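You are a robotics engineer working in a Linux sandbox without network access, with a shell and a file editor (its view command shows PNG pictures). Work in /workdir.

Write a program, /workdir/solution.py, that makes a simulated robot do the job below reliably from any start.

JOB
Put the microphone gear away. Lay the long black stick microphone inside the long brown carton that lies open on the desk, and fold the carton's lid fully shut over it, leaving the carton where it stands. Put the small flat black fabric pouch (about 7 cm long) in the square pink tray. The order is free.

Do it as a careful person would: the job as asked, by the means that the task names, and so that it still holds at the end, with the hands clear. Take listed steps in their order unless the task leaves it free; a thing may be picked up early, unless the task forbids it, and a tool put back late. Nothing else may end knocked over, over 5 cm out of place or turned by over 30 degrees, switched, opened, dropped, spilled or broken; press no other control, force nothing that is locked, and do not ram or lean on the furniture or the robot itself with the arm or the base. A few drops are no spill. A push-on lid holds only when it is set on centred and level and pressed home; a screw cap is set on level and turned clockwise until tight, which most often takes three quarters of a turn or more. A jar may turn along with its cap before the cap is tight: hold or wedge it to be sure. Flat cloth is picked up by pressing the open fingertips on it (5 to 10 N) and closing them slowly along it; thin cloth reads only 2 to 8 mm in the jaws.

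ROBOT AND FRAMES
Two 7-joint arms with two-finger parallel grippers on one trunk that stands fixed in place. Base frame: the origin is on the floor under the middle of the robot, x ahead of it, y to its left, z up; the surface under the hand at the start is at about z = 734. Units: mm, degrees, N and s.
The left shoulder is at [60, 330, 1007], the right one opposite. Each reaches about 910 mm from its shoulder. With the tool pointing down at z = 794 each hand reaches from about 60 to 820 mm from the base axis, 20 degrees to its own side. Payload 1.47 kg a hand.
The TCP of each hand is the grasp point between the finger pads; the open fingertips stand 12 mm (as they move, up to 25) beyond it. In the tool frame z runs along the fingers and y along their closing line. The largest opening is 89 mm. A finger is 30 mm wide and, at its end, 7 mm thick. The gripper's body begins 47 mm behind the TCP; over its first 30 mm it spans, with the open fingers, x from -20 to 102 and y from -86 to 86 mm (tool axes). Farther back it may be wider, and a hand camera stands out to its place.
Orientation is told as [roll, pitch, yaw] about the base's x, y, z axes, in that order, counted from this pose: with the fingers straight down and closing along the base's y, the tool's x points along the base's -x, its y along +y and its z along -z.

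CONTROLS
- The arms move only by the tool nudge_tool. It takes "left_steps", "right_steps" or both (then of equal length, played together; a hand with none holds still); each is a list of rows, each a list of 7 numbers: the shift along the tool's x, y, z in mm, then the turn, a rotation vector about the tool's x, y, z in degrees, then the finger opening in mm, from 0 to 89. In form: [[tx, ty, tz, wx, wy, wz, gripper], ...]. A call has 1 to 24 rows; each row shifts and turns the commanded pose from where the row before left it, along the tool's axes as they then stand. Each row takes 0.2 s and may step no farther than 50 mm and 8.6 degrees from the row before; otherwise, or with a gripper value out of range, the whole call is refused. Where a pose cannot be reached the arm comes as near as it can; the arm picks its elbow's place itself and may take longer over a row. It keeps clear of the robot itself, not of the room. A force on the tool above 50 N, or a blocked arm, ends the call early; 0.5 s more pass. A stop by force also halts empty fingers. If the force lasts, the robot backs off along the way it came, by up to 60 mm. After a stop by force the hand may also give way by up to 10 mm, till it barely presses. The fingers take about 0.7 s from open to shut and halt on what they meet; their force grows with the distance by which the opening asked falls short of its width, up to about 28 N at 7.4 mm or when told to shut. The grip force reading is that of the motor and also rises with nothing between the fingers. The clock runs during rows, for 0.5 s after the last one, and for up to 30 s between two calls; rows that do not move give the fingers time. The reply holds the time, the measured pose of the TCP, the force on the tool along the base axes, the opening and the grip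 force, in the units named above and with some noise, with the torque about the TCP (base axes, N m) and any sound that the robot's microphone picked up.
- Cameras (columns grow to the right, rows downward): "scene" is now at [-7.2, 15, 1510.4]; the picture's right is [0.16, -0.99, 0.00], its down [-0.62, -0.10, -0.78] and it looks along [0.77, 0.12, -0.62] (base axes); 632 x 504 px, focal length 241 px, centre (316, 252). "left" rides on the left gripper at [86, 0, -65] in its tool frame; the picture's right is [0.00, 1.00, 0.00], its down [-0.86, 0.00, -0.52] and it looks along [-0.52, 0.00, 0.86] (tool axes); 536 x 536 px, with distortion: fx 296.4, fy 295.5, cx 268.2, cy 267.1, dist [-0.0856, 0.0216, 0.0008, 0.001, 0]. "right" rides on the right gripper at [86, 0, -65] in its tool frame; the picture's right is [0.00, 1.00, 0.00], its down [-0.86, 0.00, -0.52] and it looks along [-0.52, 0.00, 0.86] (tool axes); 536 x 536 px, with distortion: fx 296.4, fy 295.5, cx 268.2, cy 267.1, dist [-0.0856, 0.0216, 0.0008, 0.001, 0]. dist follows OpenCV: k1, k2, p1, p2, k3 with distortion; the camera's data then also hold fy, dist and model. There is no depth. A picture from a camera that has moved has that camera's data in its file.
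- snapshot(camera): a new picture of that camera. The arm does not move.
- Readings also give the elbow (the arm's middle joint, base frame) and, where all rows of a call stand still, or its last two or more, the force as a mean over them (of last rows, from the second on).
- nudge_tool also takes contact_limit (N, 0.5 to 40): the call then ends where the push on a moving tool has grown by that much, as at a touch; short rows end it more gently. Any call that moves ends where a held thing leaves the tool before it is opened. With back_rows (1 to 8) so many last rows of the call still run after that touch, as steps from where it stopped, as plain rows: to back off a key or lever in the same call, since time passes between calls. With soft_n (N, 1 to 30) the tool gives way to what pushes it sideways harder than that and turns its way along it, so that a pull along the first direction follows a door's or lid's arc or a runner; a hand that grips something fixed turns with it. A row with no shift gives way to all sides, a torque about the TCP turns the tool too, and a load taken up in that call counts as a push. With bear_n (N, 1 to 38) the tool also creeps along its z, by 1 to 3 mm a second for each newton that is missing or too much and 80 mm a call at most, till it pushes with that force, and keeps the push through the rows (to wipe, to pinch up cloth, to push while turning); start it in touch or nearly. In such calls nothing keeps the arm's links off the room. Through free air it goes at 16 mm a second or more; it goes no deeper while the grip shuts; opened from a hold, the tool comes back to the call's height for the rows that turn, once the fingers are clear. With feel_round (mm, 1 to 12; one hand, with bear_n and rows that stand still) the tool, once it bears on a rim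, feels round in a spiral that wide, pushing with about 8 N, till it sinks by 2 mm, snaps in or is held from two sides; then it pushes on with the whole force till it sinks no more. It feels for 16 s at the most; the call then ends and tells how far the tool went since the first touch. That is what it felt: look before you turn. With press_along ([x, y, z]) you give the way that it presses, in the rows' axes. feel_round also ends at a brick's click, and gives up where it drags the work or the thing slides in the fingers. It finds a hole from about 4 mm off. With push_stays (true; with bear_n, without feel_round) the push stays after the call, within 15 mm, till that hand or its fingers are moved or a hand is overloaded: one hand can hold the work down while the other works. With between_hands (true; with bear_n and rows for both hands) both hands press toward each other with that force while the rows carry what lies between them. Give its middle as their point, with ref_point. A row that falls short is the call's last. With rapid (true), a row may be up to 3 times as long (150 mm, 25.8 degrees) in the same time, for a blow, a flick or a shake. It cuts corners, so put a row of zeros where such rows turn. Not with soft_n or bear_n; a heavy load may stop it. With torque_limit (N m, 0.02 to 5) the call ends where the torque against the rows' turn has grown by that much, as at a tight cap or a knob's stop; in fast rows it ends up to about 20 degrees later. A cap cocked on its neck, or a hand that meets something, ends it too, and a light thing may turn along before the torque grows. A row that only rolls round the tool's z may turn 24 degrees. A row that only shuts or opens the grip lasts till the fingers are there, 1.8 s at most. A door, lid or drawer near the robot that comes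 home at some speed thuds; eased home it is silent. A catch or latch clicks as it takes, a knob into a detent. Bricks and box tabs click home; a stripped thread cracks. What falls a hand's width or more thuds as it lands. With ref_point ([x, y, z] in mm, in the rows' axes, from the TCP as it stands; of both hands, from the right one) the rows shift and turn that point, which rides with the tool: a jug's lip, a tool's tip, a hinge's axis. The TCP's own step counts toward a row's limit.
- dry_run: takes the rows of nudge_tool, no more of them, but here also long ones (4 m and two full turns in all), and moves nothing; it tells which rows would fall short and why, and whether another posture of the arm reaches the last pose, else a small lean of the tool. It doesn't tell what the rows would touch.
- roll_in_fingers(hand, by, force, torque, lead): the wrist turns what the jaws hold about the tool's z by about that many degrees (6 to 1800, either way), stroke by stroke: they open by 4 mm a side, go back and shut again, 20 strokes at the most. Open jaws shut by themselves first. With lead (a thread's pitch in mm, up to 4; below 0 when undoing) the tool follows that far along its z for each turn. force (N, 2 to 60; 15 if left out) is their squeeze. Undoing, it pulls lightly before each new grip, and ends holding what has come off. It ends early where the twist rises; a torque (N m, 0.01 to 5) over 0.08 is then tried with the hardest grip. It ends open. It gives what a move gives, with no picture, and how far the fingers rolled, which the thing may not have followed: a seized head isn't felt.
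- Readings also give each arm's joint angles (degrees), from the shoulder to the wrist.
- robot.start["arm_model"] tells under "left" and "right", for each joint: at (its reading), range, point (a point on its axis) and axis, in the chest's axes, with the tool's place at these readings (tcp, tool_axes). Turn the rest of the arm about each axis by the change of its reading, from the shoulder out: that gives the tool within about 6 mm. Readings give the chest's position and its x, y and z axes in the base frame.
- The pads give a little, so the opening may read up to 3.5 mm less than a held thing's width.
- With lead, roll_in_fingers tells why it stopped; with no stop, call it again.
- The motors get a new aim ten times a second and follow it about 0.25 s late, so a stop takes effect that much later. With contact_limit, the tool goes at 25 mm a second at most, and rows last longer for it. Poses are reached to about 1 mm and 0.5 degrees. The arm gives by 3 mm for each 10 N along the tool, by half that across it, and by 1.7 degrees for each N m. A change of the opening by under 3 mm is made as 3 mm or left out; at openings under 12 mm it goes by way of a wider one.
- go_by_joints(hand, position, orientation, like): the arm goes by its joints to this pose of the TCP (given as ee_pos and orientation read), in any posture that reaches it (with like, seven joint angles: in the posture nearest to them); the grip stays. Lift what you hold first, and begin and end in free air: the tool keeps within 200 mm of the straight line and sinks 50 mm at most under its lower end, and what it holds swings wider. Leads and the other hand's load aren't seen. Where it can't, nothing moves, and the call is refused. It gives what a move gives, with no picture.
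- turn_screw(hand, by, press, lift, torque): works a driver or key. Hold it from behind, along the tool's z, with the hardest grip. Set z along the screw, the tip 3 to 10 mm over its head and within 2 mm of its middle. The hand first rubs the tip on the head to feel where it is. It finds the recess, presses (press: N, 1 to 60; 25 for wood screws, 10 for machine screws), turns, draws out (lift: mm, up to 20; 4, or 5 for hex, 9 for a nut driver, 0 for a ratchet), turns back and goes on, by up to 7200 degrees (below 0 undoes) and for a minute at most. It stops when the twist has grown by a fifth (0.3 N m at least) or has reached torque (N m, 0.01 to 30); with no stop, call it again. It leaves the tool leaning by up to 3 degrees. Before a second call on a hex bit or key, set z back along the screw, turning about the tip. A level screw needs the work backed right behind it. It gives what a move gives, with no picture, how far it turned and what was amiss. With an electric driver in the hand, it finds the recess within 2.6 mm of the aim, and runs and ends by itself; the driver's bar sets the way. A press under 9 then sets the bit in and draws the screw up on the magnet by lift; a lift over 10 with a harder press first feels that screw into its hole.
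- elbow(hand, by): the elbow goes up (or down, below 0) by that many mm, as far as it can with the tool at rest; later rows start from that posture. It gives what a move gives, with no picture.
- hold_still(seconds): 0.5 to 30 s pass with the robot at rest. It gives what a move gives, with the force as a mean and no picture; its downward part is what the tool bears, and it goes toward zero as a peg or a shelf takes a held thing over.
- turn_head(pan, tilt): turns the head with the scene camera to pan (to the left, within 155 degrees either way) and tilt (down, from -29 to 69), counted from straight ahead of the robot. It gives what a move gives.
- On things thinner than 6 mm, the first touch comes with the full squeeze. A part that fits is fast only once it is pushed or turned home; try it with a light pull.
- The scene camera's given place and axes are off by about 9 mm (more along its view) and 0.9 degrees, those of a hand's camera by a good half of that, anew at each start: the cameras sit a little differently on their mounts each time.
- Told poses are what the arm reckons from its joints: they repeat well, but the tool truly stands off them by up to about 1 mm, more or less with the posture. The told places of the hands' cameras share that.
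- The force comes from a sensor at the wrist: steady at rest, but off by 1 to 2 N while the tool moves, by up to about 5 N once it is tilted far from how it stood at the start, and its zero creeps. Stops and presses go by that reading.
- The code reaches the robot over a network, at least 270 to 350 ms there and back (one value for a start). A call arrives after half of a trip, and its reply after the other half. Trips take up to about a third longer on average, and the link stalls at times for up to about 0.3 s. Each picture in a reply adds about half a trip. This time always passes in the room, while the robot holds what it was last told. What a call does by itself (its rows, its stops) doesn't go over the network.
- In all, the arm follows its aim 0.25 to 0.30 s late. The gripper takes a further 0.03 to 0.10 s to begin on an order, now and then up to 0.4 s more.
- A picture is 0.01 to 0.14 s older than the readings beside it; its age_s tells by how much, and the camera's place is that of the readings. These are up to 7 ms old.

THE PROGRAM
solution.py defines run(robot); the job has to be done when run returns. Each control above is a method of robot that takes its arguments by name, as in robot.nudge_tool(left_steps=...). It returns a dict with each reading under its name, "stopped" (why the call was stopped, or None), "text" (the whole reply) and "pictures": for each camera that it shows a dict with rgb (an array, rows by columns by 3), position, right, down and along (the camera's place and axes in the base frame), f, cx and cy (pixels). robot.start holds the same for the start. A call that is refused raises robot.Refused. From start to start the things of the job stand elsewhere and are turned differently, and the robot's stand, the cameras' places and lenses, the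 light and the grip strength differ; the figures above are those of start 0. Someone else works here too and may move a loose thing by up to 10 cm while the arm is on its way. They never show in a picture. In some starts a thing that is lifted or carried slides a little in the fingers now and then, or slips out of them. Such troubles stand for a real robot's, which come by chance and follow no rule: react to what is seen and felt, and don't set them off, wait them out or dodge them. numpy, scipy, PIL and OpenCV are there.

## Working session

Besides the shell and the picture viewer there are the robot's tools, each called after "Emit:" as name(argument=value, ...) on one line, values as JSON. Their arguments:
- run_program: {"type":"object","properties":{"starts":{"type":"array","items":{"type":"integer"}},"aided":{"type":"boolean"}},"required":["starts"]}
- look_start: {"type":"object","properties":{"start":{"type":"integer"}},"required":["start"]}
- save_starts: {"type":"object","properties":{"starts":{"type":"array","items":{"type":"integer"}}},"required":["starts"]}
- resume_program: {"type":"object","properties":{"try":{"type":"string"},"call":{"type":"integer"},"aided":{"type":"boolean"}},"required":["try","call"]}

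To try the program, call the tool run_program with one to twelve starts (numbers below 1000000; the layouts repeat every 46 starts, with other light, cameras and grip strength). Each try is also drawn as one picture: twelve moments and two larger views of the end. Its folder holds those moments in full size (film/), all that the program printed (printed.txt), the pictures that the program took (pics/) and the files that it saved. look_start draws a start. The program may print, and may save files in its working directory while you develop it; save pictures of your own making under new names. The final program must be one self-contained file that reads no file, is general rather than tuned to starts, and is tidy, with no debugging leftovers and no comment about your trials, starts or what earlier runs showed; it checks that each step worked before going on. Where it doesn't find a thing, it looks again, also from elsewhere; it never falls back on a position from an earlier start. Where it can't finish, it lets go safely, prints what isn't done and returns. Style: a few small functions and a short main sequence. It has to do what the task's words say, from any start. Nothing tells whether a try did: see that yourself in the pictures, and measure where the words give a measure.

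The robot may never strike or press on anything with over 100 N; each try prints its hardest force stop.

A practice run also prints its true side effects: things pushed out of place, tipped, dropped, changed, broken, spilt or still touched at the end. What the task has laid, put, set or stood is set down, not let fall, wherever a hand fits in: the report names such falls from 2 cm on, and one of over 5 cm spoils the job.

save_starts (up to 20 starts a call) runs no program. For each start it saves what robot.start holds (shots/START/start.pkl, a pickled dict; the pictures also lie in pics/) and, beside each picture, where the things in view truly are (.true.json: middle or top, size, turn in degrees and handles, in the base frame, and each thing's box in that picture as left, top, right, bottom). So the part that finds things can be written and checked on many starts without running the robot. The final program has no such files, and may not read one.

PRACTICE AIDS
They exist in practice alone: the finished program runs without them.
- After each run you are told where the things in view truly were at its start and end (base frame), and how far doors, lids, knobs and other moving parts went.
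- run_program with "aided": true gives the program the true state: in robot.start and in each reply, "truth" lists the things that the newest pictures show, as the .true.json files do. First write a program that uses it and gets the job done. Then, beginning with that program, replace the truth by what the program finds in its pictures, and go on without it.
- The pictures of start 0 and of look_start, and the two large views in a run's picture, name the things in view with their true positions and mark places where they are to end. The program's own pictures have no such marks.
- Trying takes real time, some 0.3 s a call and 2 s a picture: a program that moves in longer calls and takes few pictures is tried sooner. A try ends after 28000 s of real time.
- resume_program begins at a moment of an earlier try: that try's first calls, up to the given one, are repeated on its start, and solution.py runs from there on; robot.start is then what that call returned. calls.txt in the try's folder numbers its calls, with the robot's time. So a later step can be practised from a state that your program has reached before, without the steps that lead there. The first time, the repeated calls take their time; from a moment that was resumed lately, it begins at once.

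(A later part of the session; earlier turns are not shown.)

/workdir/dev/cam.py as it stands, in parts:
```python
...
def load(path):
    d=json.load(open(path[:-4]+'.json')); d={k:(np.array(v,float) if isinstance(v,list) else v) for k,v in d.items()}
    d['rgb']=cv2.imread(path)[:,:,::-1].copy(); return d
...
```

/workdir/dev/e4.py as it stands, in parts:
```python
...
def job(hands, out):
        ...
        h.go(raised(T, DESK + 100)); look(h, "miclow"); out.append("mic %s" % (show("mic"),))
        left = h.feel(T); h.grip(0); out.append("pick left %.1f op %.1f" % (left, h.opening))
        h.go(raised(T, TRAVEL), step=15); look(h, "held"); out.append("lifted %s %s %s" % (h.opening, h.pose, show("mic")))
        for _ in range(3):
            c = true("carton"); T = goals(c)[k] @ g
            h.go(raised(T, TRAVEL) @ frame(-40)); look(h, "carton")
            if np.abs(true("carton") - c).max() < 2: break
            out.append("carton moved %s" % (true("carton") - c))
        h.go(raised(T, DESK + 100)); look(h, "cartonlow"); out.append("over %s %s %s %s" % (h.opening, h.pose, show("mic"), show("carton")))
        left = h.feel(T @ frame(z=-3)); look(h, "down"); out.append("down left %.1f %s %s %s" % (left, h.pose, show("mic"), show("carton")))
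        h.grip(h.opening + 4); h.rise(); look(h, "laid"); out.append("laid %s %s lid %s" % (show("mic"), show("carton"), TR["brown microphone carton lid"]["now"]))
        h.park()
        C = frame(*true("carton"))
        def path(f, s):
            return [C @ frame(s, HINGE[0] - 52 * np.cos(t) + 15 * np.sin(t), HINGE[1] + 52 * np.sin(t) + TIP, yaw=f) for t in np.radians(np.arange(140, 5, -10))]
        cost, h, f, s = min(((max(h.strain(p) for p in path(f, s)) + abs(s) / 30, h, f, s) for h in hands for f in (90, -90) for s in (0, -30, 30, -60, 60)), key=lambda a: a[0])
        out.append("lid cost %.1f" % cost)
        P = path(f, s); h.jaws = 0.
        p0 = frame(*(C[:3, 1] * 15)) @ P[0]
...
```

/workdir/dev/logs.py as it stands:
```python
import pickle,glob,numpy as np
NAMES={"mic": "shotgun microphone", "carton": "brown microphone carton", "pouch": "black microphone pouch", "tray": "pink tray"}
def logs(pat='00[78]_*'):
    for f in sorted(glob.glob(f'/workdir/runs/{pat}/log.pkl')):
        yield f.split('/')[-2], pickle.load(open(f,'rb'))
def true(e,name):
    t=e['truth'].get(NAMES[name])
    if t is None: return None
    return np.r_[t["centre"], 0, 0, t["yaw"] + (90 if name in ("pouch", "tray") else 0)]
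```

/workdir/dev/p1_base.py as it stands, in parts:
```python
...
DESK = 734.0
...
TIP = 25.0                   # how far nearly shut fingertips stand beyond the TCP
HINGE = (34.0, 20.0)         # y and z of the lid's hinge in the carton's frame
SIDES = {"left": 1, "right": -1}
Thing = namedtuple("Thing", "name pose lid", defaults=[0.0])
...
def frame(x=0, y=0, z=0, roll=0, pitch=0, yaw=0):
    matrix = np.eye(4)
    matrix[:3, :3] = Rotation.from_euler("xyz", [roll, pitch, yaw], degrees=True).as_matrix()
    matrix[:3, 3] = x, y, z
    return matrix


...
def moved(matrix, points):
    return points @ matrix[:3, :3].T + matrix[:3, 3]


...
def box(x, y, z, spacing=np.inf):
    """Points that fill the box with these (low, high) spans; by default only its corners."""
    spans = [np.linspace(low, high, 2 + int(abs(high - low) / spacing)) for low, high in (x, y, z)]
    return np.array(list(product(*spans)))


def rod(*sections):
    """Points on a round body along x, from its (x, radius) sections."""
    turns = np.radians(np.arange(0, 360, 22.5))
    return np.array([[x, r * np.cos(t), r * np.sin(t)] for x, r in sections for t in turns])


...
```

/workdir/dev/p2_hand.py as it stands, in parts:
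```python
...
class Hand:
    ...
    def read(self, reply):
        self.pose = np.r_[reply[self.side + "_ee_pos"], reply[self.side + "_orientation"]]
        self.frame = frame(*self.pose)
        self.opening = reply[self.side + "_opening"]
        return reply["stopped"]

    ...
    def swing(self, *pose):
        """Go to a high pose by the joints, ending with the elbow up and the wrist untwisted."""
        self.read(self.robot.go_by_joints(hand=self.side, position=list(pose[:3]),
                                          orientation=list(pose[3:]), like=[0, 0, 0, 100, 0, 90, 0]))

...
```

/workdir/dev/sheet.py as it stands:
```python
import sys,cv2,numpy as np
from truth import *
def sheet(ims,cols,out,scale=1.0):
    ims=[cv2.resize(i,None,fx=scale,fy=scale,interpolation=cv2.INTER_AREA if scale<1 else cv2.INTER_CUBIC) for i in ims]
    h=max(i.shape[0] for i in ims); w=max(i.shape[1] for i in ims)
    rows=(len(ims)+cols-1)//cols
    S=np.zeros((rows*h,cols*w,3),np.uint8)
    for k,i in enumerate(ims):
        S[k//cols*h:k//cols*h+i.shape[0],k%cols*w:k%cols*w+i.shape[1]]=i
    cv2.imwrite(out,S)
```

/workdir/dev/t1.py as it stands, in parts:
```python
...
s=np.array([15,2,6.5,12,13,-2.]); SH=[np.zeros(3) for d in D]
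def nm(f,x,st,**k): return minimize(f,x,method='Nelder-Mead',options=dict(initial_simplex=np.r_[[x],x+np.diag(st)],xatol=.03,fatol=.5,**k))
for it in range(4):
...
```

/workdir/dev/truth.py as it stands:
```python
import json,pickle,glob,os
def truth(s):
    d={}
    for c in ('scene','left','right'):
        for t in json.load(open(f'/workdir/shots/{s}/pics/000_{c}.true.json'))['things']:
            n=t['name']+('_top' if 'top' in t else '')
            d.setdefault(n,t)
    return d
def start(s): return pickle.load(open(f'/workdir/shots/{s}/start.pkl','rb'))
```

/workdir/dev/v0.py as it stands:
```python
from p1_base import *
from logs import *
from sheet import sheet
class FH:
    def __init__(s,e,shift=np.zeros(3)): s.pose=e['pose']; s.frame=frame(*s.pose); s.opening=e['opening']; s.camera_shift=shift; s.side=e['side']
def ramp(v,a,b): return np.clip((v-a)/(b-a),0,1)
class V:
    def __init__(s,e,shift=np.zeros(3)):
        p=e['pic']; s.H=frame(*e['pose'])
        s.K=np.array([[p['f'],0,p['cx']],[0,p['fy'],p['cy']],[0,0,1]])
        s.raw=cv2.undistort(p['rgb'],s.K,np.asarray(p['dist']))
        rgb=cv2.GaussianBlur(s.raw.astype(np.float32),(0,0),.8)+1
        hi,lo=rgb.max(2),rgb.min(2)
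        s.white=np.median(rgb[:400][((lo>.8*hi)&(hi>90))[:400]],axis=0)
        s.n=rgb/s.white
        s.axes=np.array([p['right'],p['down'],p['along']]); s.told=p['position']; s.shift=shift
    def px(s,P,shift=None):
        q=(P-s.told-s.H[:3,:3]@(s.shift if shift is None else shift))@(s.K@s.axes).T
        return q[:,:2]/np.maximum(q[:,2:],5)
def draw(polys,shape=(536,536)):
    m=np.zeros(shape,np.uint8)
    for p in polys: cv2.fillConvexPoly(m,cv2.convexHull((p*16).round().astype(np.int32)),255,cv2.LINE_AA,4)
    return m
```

View /workdir/dev/a.png

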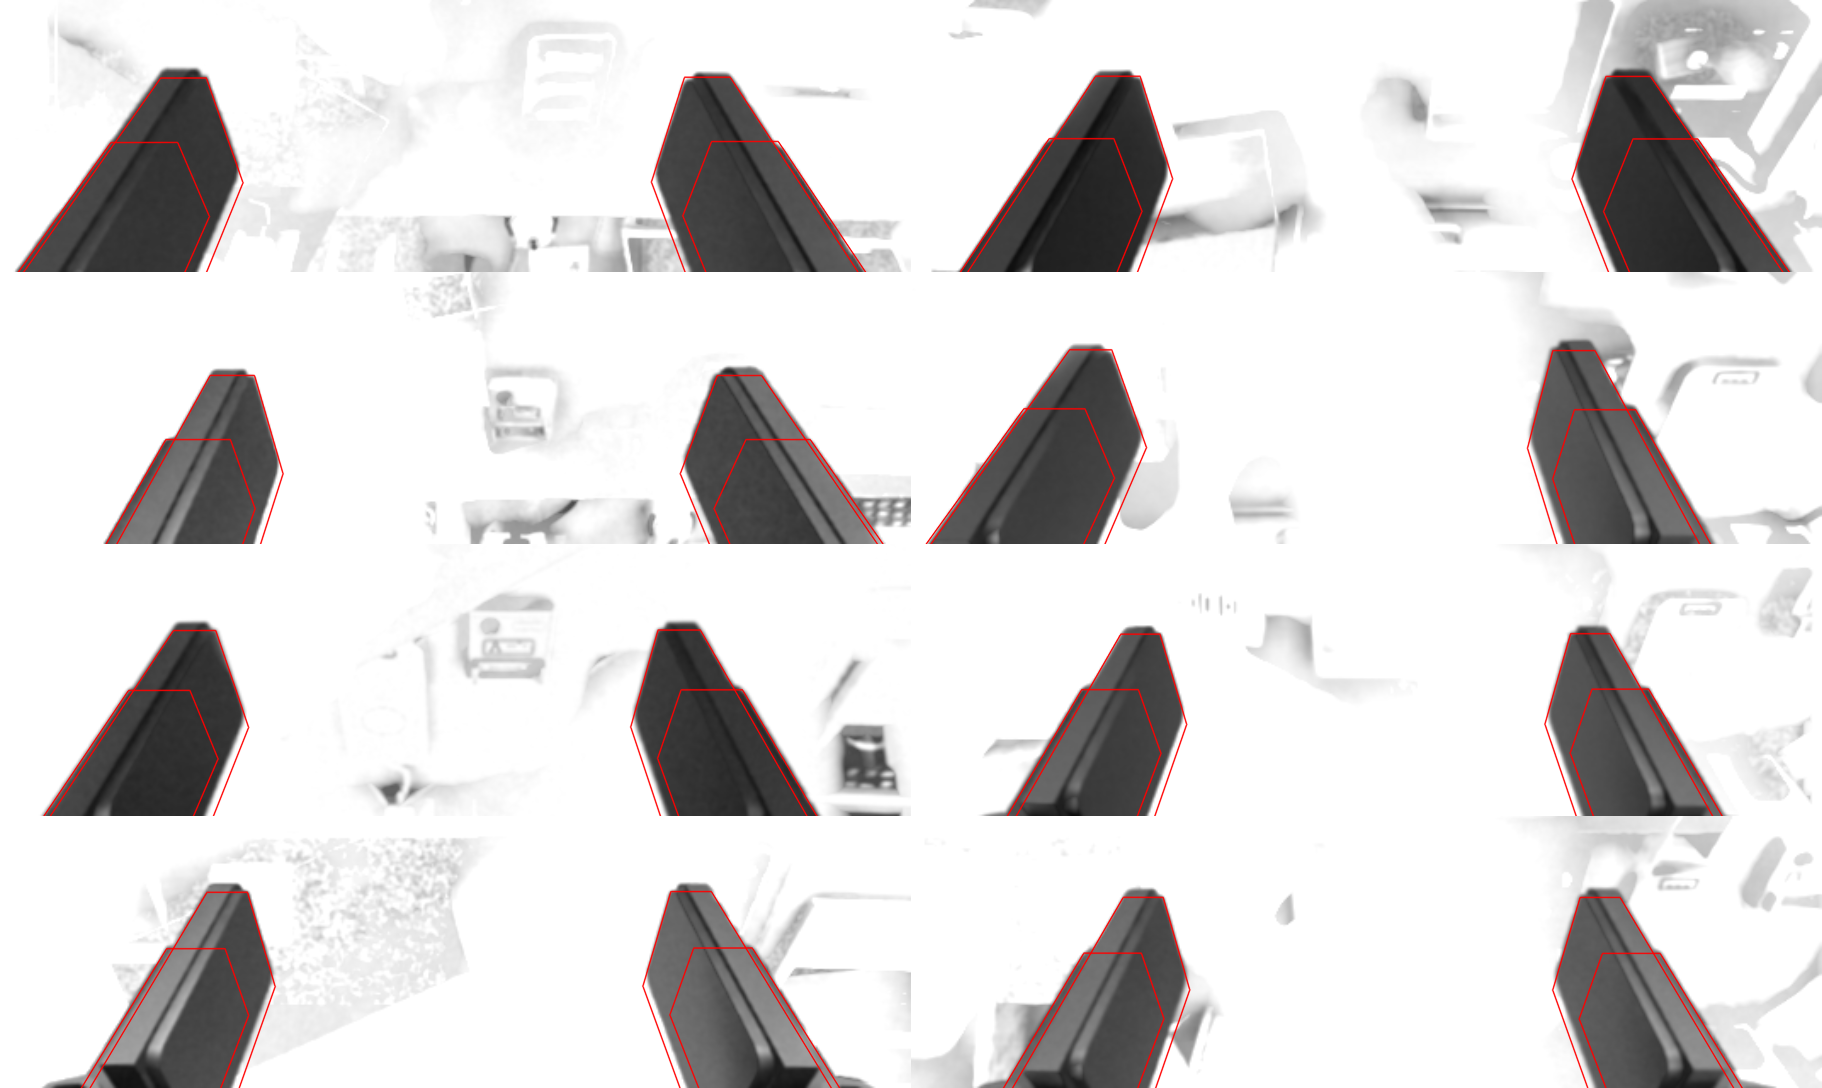

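```bash
cd /workdir/dev; cat > t2.py <<'E'
from v0 import *
import pickle
SH=pickle.load(open('sh.pkl','rb'))
def carton(lid): return [box((-123,123),(-34,34),(-18,17.5)),moved(frame(0,34,20,-lid),box((-123,123),(-68,0),(-2.5,0)))]
P={k:[] for k in('carton','tray','floor','ring','black','desk')}
rng=np.random.default_rng(0)
for n,L in logs():
    for e in L:
        v=V(e,SH[n,e['side']]+[2,0,0]); lid=e['truth']['brown microphone carton lid']['now']
        ok=(v.n.max(2)>.35); ok[310:]=False
        def add(k,m):
            x=v.n[m]
            if len(x)>200: P[k].append(x[rng.integers(len(x),size=1500)])
        def sil(parts,name): return draw([v.px(moved(frame(*true(e,name)),p)) for p in parts])
        def front(name): return (true(e,name)[:3]-v.told)@v.axes[2]>60
        if e['tag'] in('down',): continue
        c=sil(carton(lid),'carton') if front('carton') else np.zeros((536,536),np.uint8)
        if e['tag'] in('start','survey','shut','lid'): add('carton',(cv2.erode(c,np.ones((9,9)))>0)&ok)
        elif e['tag'] in('carton','cartonlow','laid'):
            m=sil([rod((-105,19),(105,19))],'mic'); add('carton',(cv2.erode(c,np.ones((13,13)))>0)&ok&(m==0))
        add('ring',(cv2.dilate(c,np.ones((25,25)))>0)&(cv2.dilate(c,np.ones((13,13)))==0)&ok)
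        if true(e,'tray') is not None and e['tag'] in('survey','tray','put') and e['side']=='right':
            add('tray',(cv2.erode(sil([box((-72,72),(-62,62),(-15,15))],'tray'),np.ones((9,9)))>0)&ok)
        if e['tag']=='survey' and e['pose'][0]<400:
            tx=true(L[4],'tray')[0]
            f=draw([v.px(box((tx-500,tx-405),(-600,700),(734,734)))]); add('floor',(f>0)&(c==0)&(v.n.max(2)>.3)&(v.n.min(2)<.8*v.n.max(2)))
S=np.zeros((500,1000,3),np.float32)
col=dict(carton=(0,.5,1),tray=(1,0,1),floor=(0,1,0),ring=(1,.3,0))
for k,c in col.items():
    x=np.concatenate(P[k]); r,g,b=x.T; a=(r-g)/r; y=(g-b)/r
    print(k,'red',np.percentile(a,[.5,2,10,50,90,98]).round(2),'yel',np.percentile(y,[.5,2,10,50,90,98]).round(2))
    for j,(u,w) in enumerate(((a,y),(r/2.5,y))):
        h=np.histogram2d(w,u,bins=500,range=((-.1,.5),(0,.6)))[0]; h=np.log1p(h)/3
        S[:,j*500:j*500+500]+=h[::-1,:,None]*c
S=(np.clip(S,0,1)*255).astype(np.uint8)
for t in np.arange(0,.6,.1):
    cv2.line(S,(int(t/.6*500),0),(int(t/.6*500),500),(90,90,90)); cv2.line(S,(0,500-int(t/.6*500)),(1000,500-int(t/.6*500)),(90,90,90)); cv2.putText(S,'%.1f'%(t-.1),(0,498-int(t/.6*500)),0,.4,(255,255,255))
cv2.imwrite('a.png',S)
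E
python3 t2.py
```

```text
Traceback (most recent call last):
  File "/workdir/dev/t2.py", line 25, in <module>
    tx=true(L[4],'tray')[0]
       ~~~~~~~~~~~~~~~~~^^^
TypeError: 'NoneType' object is not subscriptable
```

View /workdir/dev/a.png

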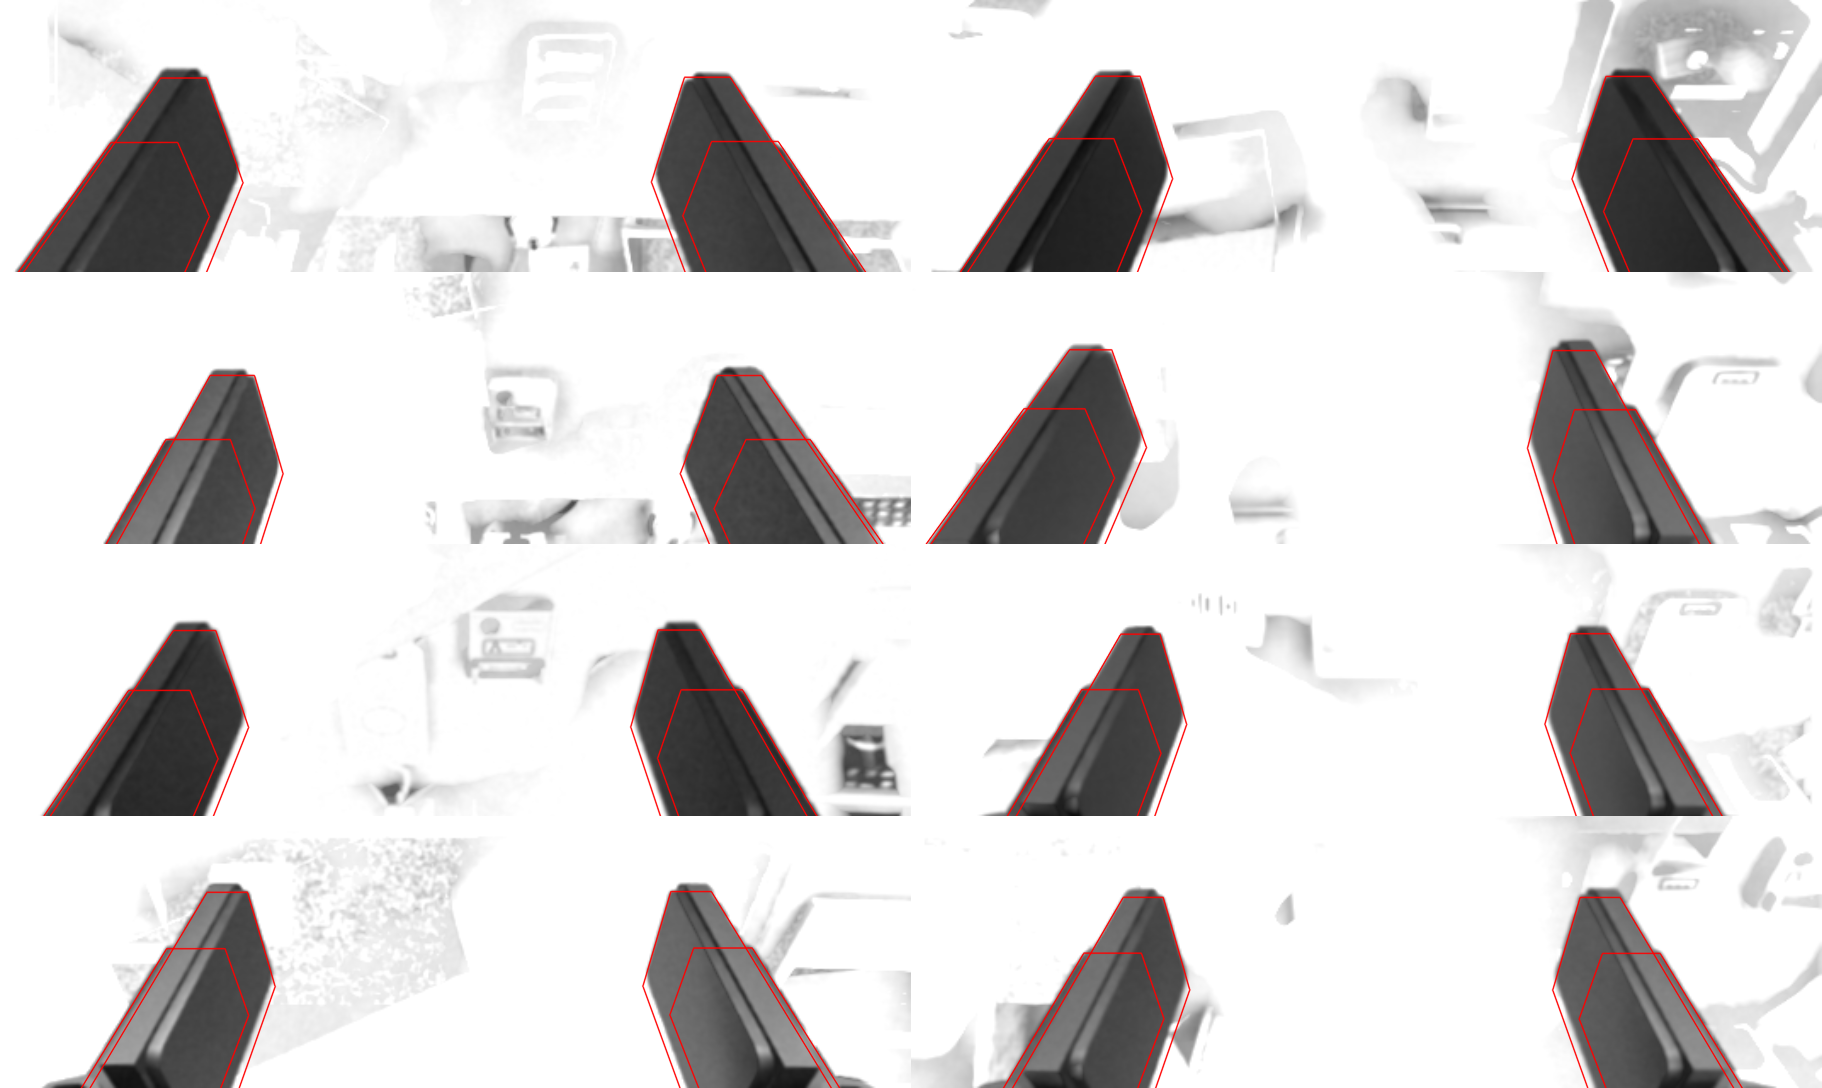

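```bash
cd /workdir/dev; sed -i "s/true(L\[4\],'tray')/true(L[5],'tray')/" t2.py; rm a.png; python3 t2.py
```

```text
carton red [0.09 0.14 0.22 0.31 0.39 0.45] yel [0.09 0.13 0.18 0.27 0.36 0.43]
tray red [0.03 0.1  0.15 0.21 0.31 0.48] yel [-0.    0.01  0.02  0.03  0.05  0.09]
floor red [0.15 0.17 0.2  0.24 0.3  0.35] yel [0.04 0.06 0.07 0.11 0.15 0.18]
ring red [-0.05 -0.03 -0.01  0.02  0.11  0.24] yel [-0.06 -0.03 -0.01  0.01  0.05  0.1 ]
```

View /workdir/dev/a.png

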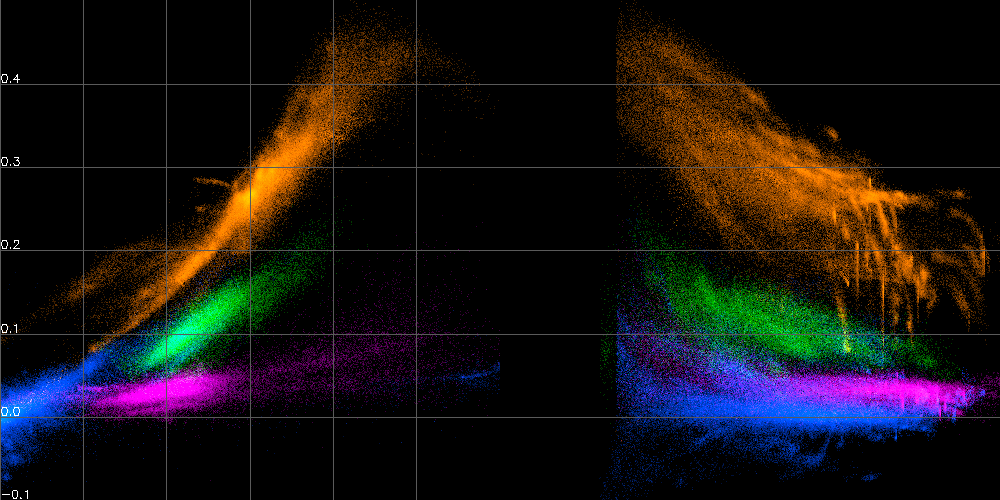

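```bash
cd /workdir/dev; cat > p3_eye.py <<'E'


# ---------------------------------------------------------------- seeing

Kind = namedtuple("Kind", "colour parts rests")      # convex parts; (height, roll) of its middle at rest
KINDS = {
    "microphone": Kind("black", [rod((-100, 10.6), (-30, 10.6)),
                                 rod((-33, 11), (-28, 14.5), (91, 14.5), (100, 1))], [(14.5, 0)]),
    "pouch": Kind("black", [np.r_[box((-33, 33), (-4, 4), (-18, 18)),
                                  box((-30, 30), (-6, 6), (-20, 20))]], [(20, 0), (6, 90)]),
    "carton": Kind("brown", [box((-123, 123), (-34, 34), (-18, 17.5))], [(18, 0)]),
    "tray": Kind("pink", [box((-74, 74), (-64, 64), (-15, 15))], [(15, 0)]),
}
FINGERS = [part * [1, side, 1] for side in (1, -1) for part in
           (box((-15, 13), (44.4, 52), (-12, 45)), box((-11, 11), (46, 57.4), (-2, 45)))]
FLAT = [6, 6, 0, 0, 0, 5]        # first steps of a fit for a thing that rests on a known level
LOOSE = [5, 5, 4, 0, 4, 4]       # and for one that may be raised or tipped


def lid_frame(carton):
    return frame(*carton.pose) @ frame(0, *HINGE, roll=-carton.lid)


def parts(thing):
    """The convex parts of a thing, as points in the base frame."""
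    matrix = frame(*thing.pose)
    lid = [moved(lid_frame(thing), box((-123, 123), (-68, 0), (-2.5, 0)))] if thing.name == "carton" else []
    return [moved(matrix, part) for part in KINDS[thing.name].parts] + lid


def ramp(values, zero, one):
    return np.clip((values - zero) / (one - zero), 0, 1)


def descend(cost, start, steps):
    """Minimise the cost over those entries of start whose step is not zero."""
    ways = np.diag(steps)[np.nonzero(steps)]
    for size in (1, 0.3):
        simplex = np.r_[np.zeros((1, len(ways))), size * np.eye(len(ways))]
        found = minimize(lambda x: cost(start + x @ ways), simplex[0], method="Nelder-Mead",
                         options={"initial_simplex": simplex, "xatol": 0.03, "fatol": 2, "maxfev": 250})
        start = start + found.x @ ways
    return start


class View:
    """A hand camera's picture, undistorted and sorted into colours against the desk's grey."""

    def __init__(self, picture, hand):
        lens = np.array([[picture["f"], 0, picture["cx"]], [0, picture["fy"], picture["cy"]], [0, 0, 1]])
        rgb = cv2.undistort(picture["rgb"], lens, np.asarray(picture["dist"]))
        rgb = cv2.GaussianBlur(rgb.astype(np.float32), (0, 0), 0.8) + 1
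        grey = (rgb.min(2) > 0.8 * rgb.max(2)) & (rgb.max(2) > 90)
        rgb /= np.median(rgb[grey], axis=0) if grey.any() else 200
        self.light = rgb.max(2)
        red, yellow = rgb[..., 0] - rgb[..., 1], rgb[..., 1] - rgb[..., 2]
        self.colours = {
            "black": ramp(self.light, 0.46, 0.3) * ramp(red + yellow, 0.22, 0.14),
            "brown": ramp(yellow, 0.07, 0.13) * ramp(yellow - 0.62 * red, -0.015, 0.015),
            "pink": ramp(red / self.light, 0.06, 0.12) * ramp(red / self.light, 0.5, 0.4)
            * ramp(0.3 * red - yellow, -0.02, 0.02),
            "grey": ramp(np.ptp(rgb, axis=2), 0.14, 0.1) * ramp(self.light, 0.45, 0.55),
        }
        self.matrix = lens @ np.array([picture["right"], picture["down"], picture["along"]])
        self.told, self.hand, self.frame = picture["position"], hand, hand.frame
        self.opening = hand.opening

    @property
    def position(self):
        return self.told + self.frame[:3, :3] @ self.hand.camera_shift

    def pixels(self, points):
        rays = (points - self.position) @ self.matrix.T
        return rays[:, :2] / np.maximum(rays[:, 2:], 5)

    def points(self, pixels, height):
        """Where the rays through these pixels meet a level."""
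        rays = np.c_[pixels, np.ones(len(pixels))] @ np.linalg.inv(self.matrix).T
        return self.position + rays * (height - self.position[2]) / np.minimum(rays[:, 2:], -0.01)

    def silhouette(self, solids, margin=2):
        """The window of the picture that these convex solids fall in, and their outline filled in it."""
        outlines = [self.pixels(solid) for solid in solids]
        corners, size = np.concatenate(outlines), self.light.shape[::-1]
        low = np.clip(corners.min(0) - margin, 0, np.subtract(size, 1)).astype(int)
        high = np.clip(corners.max(0) + margin, low + 1, size).astype(int)
        filled = np.zeros((high - low)[::-1], np.uint8)
        for outline in outlines:
            hull = cv2.convexHull(((outline - low) * 16).round().astype(np.int32))
            cv2.fillConvexPoly(filled, hull, 255, cv2.LINE_AA, 4)
        return np.s_[low[1]:high[1], low[0]:high[0]], filled * np.float32(1 / 255)

    def evidence(self, colour):
        """For each pixel, from 1 (has the colour) to -1 (has not); 0 where the hand hides the scene."""
        half = self.opening / 2
        fingers = [moved(self.frame, np.r_[box((-18, 18), (half - 2, half + 16), (-TIP - 2, 10)),
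                                           box((-18, 18), (half - 4, half + 70), (30, 40))] * [1, side, 1])
                   for side in (1, -1)]
        seen = np.ones_like(self.light)
        window, filled = self.silhouette(fingers)
        seen[window] -= filled
        seen[440:] = 0
        if colour != "black":
            seen *= 1 - cv2.dilate(self.colours["black"], np.ones((5, 5)))
        return seen * (2 * self.colours[colour] - 1)


def calibrate(hand, views):
    """Find how the camera sits on its mount from the open fingers, which are dark in all these views."""
    dark = ramp(np.max([view.light for view in views], axis=0), 0.8, 0.6) * 2 - 1
    dark[430:] = 0
    fingers = [moved(views[-1].frame, part) for part in FINGERS]

    def cost(shift):
        hand.camera_shift = shift
        window, filled = views[-1].silhouette(fingers)
        return -np.vdot(dark[window], filled)

    hand.camera_shift = min((descend(cost, np.array([-0.5 * along, 0, 0.85 * along]), [3, 3, 3])
                             for along in (-10, 0, 10)), key=cost)


def fit(guess, views, steps=FLAT):
    """Shift the guess till its silhouette covers the thing's colour best; returns (score, thing)."""
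    evidence = [view.evidence(KINDS[guess.name].colour) for view in views]
    start = np.r_[guess.pose, guess.lid]

    def cost(values):
        solids = parts(Thing(guess.name, values[:6], values[6]))
        outlines = [view.silhouette(solids) for view in views]
        return -sum(np.vdot(seen[window], filled) for seen, (window, filled) in zip(evidence, outlines))

    values = descend(cost, start, steps + [8 * (guess.name == "carton")])
    thing = Thing(guess.name, values[:6], values[6])
    scores = sorted(agreement(thing, view, seen) for view, seen in zip(views, evidence))
    return np.mean(scores[-2:]), thing


def agreement(thing, view, evidence):
    """Overlap over union of the silhouette and the colour in and round it; less if little of it is seen."""
    solids = parts(thing)
    rim = int(3000 / np.linalg.norm(thing.pose[:3] - view.position))
    window, filled = view.silhouette(solids, rim)
    near = cv2.dilate(filled, np.ones((2 * rim + 1, 2 * rim + 1)))
    coloured, other = np.maximum(evidence[window], 0), np.maximum(-evidence[window], 0)
    whole = cv2.contourArea(cv2.convexHull(view.pixels(np.concatenate(solids)).astype(np.float32)))
    return np.vdot(coloured, filled) / max(np.vdot(coloured, near) + np.vdot(other, filled), 0.3 * whole, 1)


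def guesses(name, view):
    """Rough poses for the thing, from the patches of its colour that have about its size."""
    kind = KINDS[name]
    length = np.ptp(np.concatenate(kind.parts)[:, 0])
    patches = cv2.morphologyEx(np.uint8(view.evidence(kind.colour) > 0.2), cv2.MORPH_OPEN, np.ones((4, 4)))
    for outline in cv2.findContours(patches, cv2.RETR_EXTERNAL, cv2.CHAIN_APPROX_SIMPLE)[0]:
        corners = view.points(outline[:, 0], DESK + kind.rests[0][0])[:, :2]
        (x, y), sides, angle = cv2.minAreaRect(corners.astype(np.float32))
        if 0.45 < max(sides) / length < 1.7 and 200 < x < 950 and abs(y) < 650:
            yaw = angle + 90 * (sides[1] > sides[0])
            for (height, roll), turn in product(kind.rests, (0, 90 if name == "tray" else 180)):
                yield Thing(name, np.array([x, y, DESK + height, roll, 0, yaw + turn]), 120)
E
cat > v1.py <<'E'
import sys,time
src=''.join(open('/workdir/dev/'+f).read() for f in('p1_base.py','p2_hand.py','p3_eye.py')); exec(src)
from logs import *
from sheet import sheet
np.set_printoptions(suppress=True,precision=1,linewidth=200)
class FH:
    def __init__(s): s.camera_shift=np.zeros(3)
def views(L):
    H={s:FH() for s in SIDES}; out=[]
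    for e in L:
        h=H[e['side']]; h.frame=frame(*e['pose']); h.opening=e['opening']; v=View(e['pic'],h); v.e=e; v.tag=e['tag']; out.append(v)
    for s in SIDES: calibrate(H[s],[v for v in out if v.e['side']==s][:3])
    return out
FULL={'mic':'microphone','carton':'carton','pouch':'pouch','tray':'tray'}
def tthing(e,n):
    p=true(e,n)
    if n=='mic' and p[2]<750: p[2]=748.5
    return Thing(FULL[n],p,e['truth']['brown microphone carton lid']['now'])
def overlay(v,things):
    p=v.e['pic']; K=np.array([[p['f'],0,p['cx']],[0,p['fy'],p['cy']],[0,0,1]])
    im=cv2.undistort(p['rgb'],K,np.asarray(p['dist']))[:,:,::-1].copy()
    for t in things:
        for s in parts(t): cv2.polylines(im,[cv2.convexHull((v.pixels(s)*16).astype(np.int32))],1,(0,255,0),1,cv2.LINE_AA,4)
    return im
E
cat > t3.py <<'E'
from v1 import *
import collections
R=collections.defaultdict(list); SH=[]
t0=time.time()
for n,L in logs():
    V=views(L); SH+= [V[0].hand.camera_shift,V[1].hand.camera_shift]
    for v in V:
        for tag,name in(('mic','mic'),('miclow','mic'),('carton','carton'),('cartonlow','carton'),('laid','carton'),('laid','mic'),('lid','carton'),('shut','carton'),('pouch','pouch'),('pouchlow','pouch'),('tray','tray'),('held','mic'),('cartonlow','mic')):
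            if v.tag!=tag: continue
            t=tthing(v.e,name); g=Thing(t.name,t.pose+[3,-3,0,0,0,2],t.lid+3)
            sc,f=fit(g,[v],LOOSE if name=='mic' and tag in('held','cartonlow') else FLAT)
            H=frame(yaw=v.e['pose'][5])[:3,:3]
            R[tag,name].append(np.r_[H.T@(f.pose-t.pose)[:3],(f.pose-t.pose)[4:],f.lid-t.lid if name=='carton' else 0,sc*100])
print(time.time()-t0,np.mean(SH,0),np.std(SH,0))
for k,r in R.items():
    r=np.array(r); print(k,len(r),'mean',r.mean(0),'sd',r.std(0)[:-1],'max',np.abs(r).max(0)[:-1],'minscore',r[:,-1].min().round())
E
python3 t3.py
```

```text
25.22602128982544 [-3.1  0.2 -0.4] [4.6 3.2 4.8]
('pouch', 'pouch') 11 mean [-1.9  0.3  0.   0.   0.2  0.  87.1] sd [1.3 0.7 0.  0.  0.8 0. ] max [3.5 1.5 0.  0.  1.4 0. ] minscore 80.0
('pouchlow', 'pouch') 11 mean [-2.3  0.5  0.   0.  -0.1  0.  87.8] sd [1.3 0.6 0.  0.  1.  0. ] max [4.6 1.5 0.  0.  2.9 0. ] minscore 80.0
('tray', 'tray') 11 mean [-2.7  0.5  0.   0.   0.2  0.  88.9] sd [2.  0.9 0.  0.  0.3 0. ] max [6.  2.1 0.  0.  0.8 0. ] minscore 61.0
('mic', 'mic') 10 mean [-1.4  1.4  0.   0.   0.2  0.  86.8] sd [1.4 1.1 0.  0.  0.9 0. ] max [3.7 3.2 0.  0.  1.5 0. ] minscore 83.0
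('miclow', 'mic') 10 mean [-1.3  1.2  0.   0.   0.1  0.  86.3] sd [1.3 1.  0.  0.  0.9 0. ] max [4.  2.6 0.  0.  1.4 0. ] minscore 82.0
('held', 'mic') 9 mean [-1.6  0.5 -7.3 -3.8 -0.6  0.  94.7] sd [ 2.2  0.9 13.4  9.2  1.1  0. ] max [ 6.5  2.5 43.8 26.5  3.6  0. ] minscore 88.0
('carton', 'carton') 9 mean [-1.3 -0.   0.   0.  -0.1 -2.  94.4] sd [1.  1.3 0.  0.  0.4 2.4] max [3.2 2.4 0.  0.  0.7 4.4] minscore 81.0
('cartonlow', 'carton') 9 mean [-3.5 -0.2  0.   0.  -0.1  6.4 97. ] sd [ 5.2  0.5  0.   0.   0.5 13.2] max [13.5  0.9  0.   0.   0.8 24.8] minscore 89.0
('cartonlow', 'mic') 9 mean [-1.1  0.5 -7.7 -8.2 -1.3  0.  92.7] sd [ 1.9  2.3  7.8 11.8  4.1  0. ] max [ 5.8  6.4 25.9 34.6 12.7  0. ] minscore 84.0
('laid', 'carton') 9 mean [-0.9 -0.2  0.   0.  -0.1 -3.  98.8] sd [1.  0.8 0.  0.  0.3 1.1] max [2.7 1.3 0.  0.  0.6 4.8] minscore 98.0
('laid', 'mic') 9 mean [-0.5  0.1  0.   0.  -0.3  0.  88.4] sd [1.2 0.5 0.  0.  0.6 0. ] max [3.  1.  0.  0.  1.4 0. ] minscore 76.0
('lid', 'carton') 9 mean [-2.7  0.3  0.   0.  -0.1  5.4 93.7] sd [1.9 1.8 0.  0.  0.3 5.9] max [ 4.9  4.3  0.   0.   0.6 12.4] minscore 87.0
('shut', 'carton') 9 mean [-1.6  0.5  0.   0.  -0.1 -8.7 94.1] sd [2.1 1.2 0.  0.  0.5 3.7] max [ 3.9  2.8  0.   0.   0.8 15.4] minscore 81.0
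```

```bash
cd /workdir/dev; ls -la . ../runs; cat p1_base.py p2_hand.py
```

```text
.:
total 2988
drwxr-xr-x 2 agent agent    4096 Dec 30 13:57 .
drwxr-xr-x 7 agent agent    4096 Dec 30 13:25 ..
-rw-r--r-- 1 agent agent  326376 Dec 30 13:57 a.png
-rw-r--r-- 1 agent agent 2630375 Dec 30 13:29 b.png
-rw-r--r-- 1 agent agent     614 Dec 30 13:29 cam.py
-rw-r--r-- 1 agent agent    1288 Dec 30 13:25 e1.py
-rw-r--r-- 1 agent agent    1088 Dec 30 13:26 e2.py
-rw-r--r-- 1 agent agent    2906 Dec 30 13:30 e3.py
-rw-r--r-- 1 agent agent    5710 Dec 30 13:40 e4.py
-rw-r--r-- 1 agent agent    2271 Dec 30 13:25 lib0.py
-rw-r--r-- 1 agent agent     479 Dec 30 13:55 logs.py
-rw-r--r-- 1 agent agent    2227 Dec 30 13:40 p1_base.py
-rw-r--r-- 1 agent agent    3926 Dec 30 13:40 p2_hand.py
-rw-r--r-- 1 agent agent    8249 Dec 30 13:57 p3_eye.py
-rw-r--r-- 1 agent agent    1842 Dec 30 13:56 sh.pkl
-rw-r--r-- 1 agent agent     473 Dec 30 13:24 sheet.py
-rw-r--r-- 1 agent agent    1693 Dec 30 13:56 t1.py
-rw-r--r-- 1 agent agent    2444 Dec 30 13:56 t2.py
-rw-r--r-- 1 agent agent    1033 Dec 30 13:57 t3.py
-rw-r--r-- 1 agent agent     354 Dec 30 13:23 truth.py
-rw-r--r-- 1 agent agent    1134 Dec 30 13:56 v0.py
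-rw-r--r-- 1 agent agent    1130 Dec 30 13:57 v1.py

../runs:
total 72
drwxr-xr-x 18 agent agent 4096 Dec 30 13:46 .
drwxr-xr-x  7 agent agent 4096 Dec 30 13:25 ..
drwxr-xr-x  4 agent agent 4096 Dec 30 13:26 004_start0
drwxr-xr-x  4 agent agent 4096 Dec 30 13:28 005_start0
drwxr-xr-x  4 agent agent 4096 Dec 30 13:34 006_start4
drwxr-xr-x  4 agent agent 4096 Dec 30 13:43 007_start0
drwxr-xr-x  4 agent agent 4096 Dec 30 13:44 007_start2
drwxr-xr-x  4 agent agent 4096 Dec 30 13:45 007_start4
drwxr-xr-x  4 agent agent 4096 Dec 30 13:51 008_start14
drwxr-xr-x  4 agent agent 4096 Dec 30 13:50 008_start15
drwxr-xr-x  4 agent agent 4096 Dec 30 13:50 008_start16
drwxr-xr-x  4 agent agent 4096 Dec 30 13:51 008_start22
drwxr-xr-x  4 agent agent 4096 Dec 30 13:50 008_start23
drwxr-xr-x  4 agent agent 4096 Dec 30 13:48 008_start3
drwxr-xr-x  4 agent agent 4096 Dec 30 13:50 008_start36
drwxr-xr-x  4 agent agent 4096 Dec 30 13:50 008_start7
drwxr-xr-x  4 agent agent 4096 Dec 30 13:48 008_start8
drwxr-xr-x  4 agent agent 4096 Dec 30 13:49 008_start9
"""Lay the stick microphone in its carton, shut the lid, and put the pouch in the pink tray.

A pose is (x, y, z, roll, pitch, yaw) in mm and degrees. A thing's frame has its x along its
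length and its z up. A hand's frame has its origin at the TCP, its z pointing back up the
fingers, its y along their closing line and the camera on its -x side.
"""
from collections import namedtuple
from itertools import product

import cv2
import numpy as np
from scipy.optimize import minimize
from scipy.spatial.transform import Rotation

DESK = 734.0
TRAVEL = DESK + 150          # TCP height at which the hand and its load pass over the open lid
TIP = 25.0                   # how far nearly shut fingertips stand beyond the TCP
HINGE = (34.0, 20.0)         # y and z of the lid's hinge in the carton's frame
SIDES = {"left": 1, "right": -1}

Thing = namedtuple("Thing", "name pose lid", defaults=[0.0])


class Trouble(Exception):
    """A step did not come out as planned."""


# ---------------------------------------------------------------- geometry

def frame(x=0, y=0, z=0, roll=0, pitch=0, yaw=0):
    matrix = np.eye(4)
    matrix[:3, :3] = Rotation.from_euler("xyz", [roll, pitch, yaw], degrees=True).as_matrix()
    matrix[:3, 3] = x, y, z
    return matrix


def pose_of(matrix):
    return np.r_[matrix[:3, 3], Rotation.from_matrix(matrix[:3, :3]).as_euler("xyz", degrees=True)]


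def moved(matrix, points):
    return points @ matrix[:3, :3].T + matrix[:3, 3]


def wrap(angle):
    return (angle + 180) % 360 - 180


def box(x, y, z, spacing=np.inf):
    """Points that fill the box with these (low, high) spans; by default only its corners."""
    spans = [np.linspace(low, high, 2 + int(abs(high - low) / spacing)) for low, high in (x, y, z)]
    return np.array(list(product(*spans)))


def rod(*sections):
    """Points on a round body along x, from its (x, radius) sections."""
    turns = np.radians(np.arange(0, 360, 22.5))
    return np.array([[x, r * np.cos(t), r * np.sin(t)] for x, r in sections for t in turns])


def raised(matrix, height):
    """The hand's frame drawn back along its fingers until the TCP is at this height."""
    return matrix @ frame(z=max(height - matrix[2, 3], 20) / matrix[2, 2])


# ---------------------------------------------------------------- the hands

class Hand:
    def __init__(self, robot, side):
        self.robot, self.side = robot, side
        self.shoulder = np.array([60.0, 330.0 * SIDES[side], 1007.0])
        self.camera_shift = np.zeros(3)
        self.read(robot.start)
        self.jaws = self.opening

    def read(self, reply):
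        self.pose = np.r_[reply[self.side + "_ee_pos"], reply[self.side + "_orientation"]]
        self.frame = frame(*self.pose)
        self.opening = reply[self.side + "_opening"]
        return reply["stopped"]

    def bearing(self, pose):
        """The yaw that leaves the last wrist joint in the middle of its range at this place."""
        return 180 + np.degrees(np.arctan2(*(pose[:2] - self.shoulder[:2])[::-1]))

    def twist(self, pose):
        return wrap(pose[5] - self.bearing(pose))

    def strain(self, target):
        """How awkward it is to come down to this frame from travel height; inf if out of reach."""
        for at in (target, raised(target, TRAVEL)):
            flange = at[:3, 3] + 247 * at[:3, 2] - self.shoulder
            along = flange @ at[:3, 2]
            if np.hypot(along, np.sqrt(flange @ flange - along ** 2) - 76) > 622:
                return np.inf
        twist = abs(self.twist(pose_of(target)))
        return (twist / 80) ** 2 if twist < 135 else np.inf

    def nudge(self, rows, **limits):
        for first in range(0, len(rows), 24):
            steps = {self.side + "_steps": rows[first:first + 24]}
            if self.read(self.robot.nudge_tool(**steps, **limits)):
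                return False
        return True

    def glide(self, *targets, step=30, **limits):
        """Go straight through these frames, turning the way the wrist allows; False if stopped."""
        rows, start = [], self.pose
        for end in map(pose_of, targets):
            way = end - start
            way[5] = self.twist(end) - self.twist(start) + self.bearing(end) - self.bearing(start)
            count = 1 + int(max(np.linalg.norm(way[:3]) / step, np.abs(way[3:]).sum() / 7))
            frames = [frame(*(start + way * k / count)) for k in range(count + 1)]
            for before, after in zip(frames, frames[1:]):
                change = np.linalg.inv(before) @ after
                turn = Rotation.from_matrix(change[:3, :3]).as_rotvec(degrees=True)
                rows.append([*(np.r_[change[:3, 3], turn] * ([-1, 1, -1] * 2)).tolist(), self.jaws])
            start = end
        return self.nudge(rows, **limits)

    def go(self, *targets, step=30):
        """Glide through free air, and check that the hand arrived."""
        if not self.glide(*targets, step=step):
            raise Trouble(f"the {self.side} hand was stopped on its way")
        if np.linalg.norm(self.pose[:3] - targets[-1][:3, 3]) > 8:
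            raise Trouble(f"the {self.side} hand fell short")

    def feel(self, target):
        """Go slowly toward the frame till something is touched; returns the distance left."""
        self.glide(target, step=4, contact_limit=4)
        return np.linalg.norm(self.pose[:3] - target[:3, 3])

    def swing(self, *pose):
        """Go to a high pose by the joints, ending with the elbow up and the wrist untwisted."""
        self.read(self.robot.go_by_joints(hand=self.side, position=list(pose[:3]),
                                          orientation=list(pose[3:]), like=[0, 0, 0, 100, 0, 90, 0]))

    def grip(self, opening):
        self.jaws = float(np.clip(opening, 0, 89))
        self.nudge([[0, 0, 0, 0, 0, 0, self.jaws]])

    def rise(self):
        if self.pose[2] < TRAVEL - 5:
            self.glide(raised(self.frame, TRAVEL), step=12)

    def park(self):
        self.rise()
        self.swing(300, 470 * SIDES[self.side], 1030, 0, 0, 180)

    def look(self):
        return View(self.robot.snapshot(camera=self.side)["pictures"][self.side], self)
```

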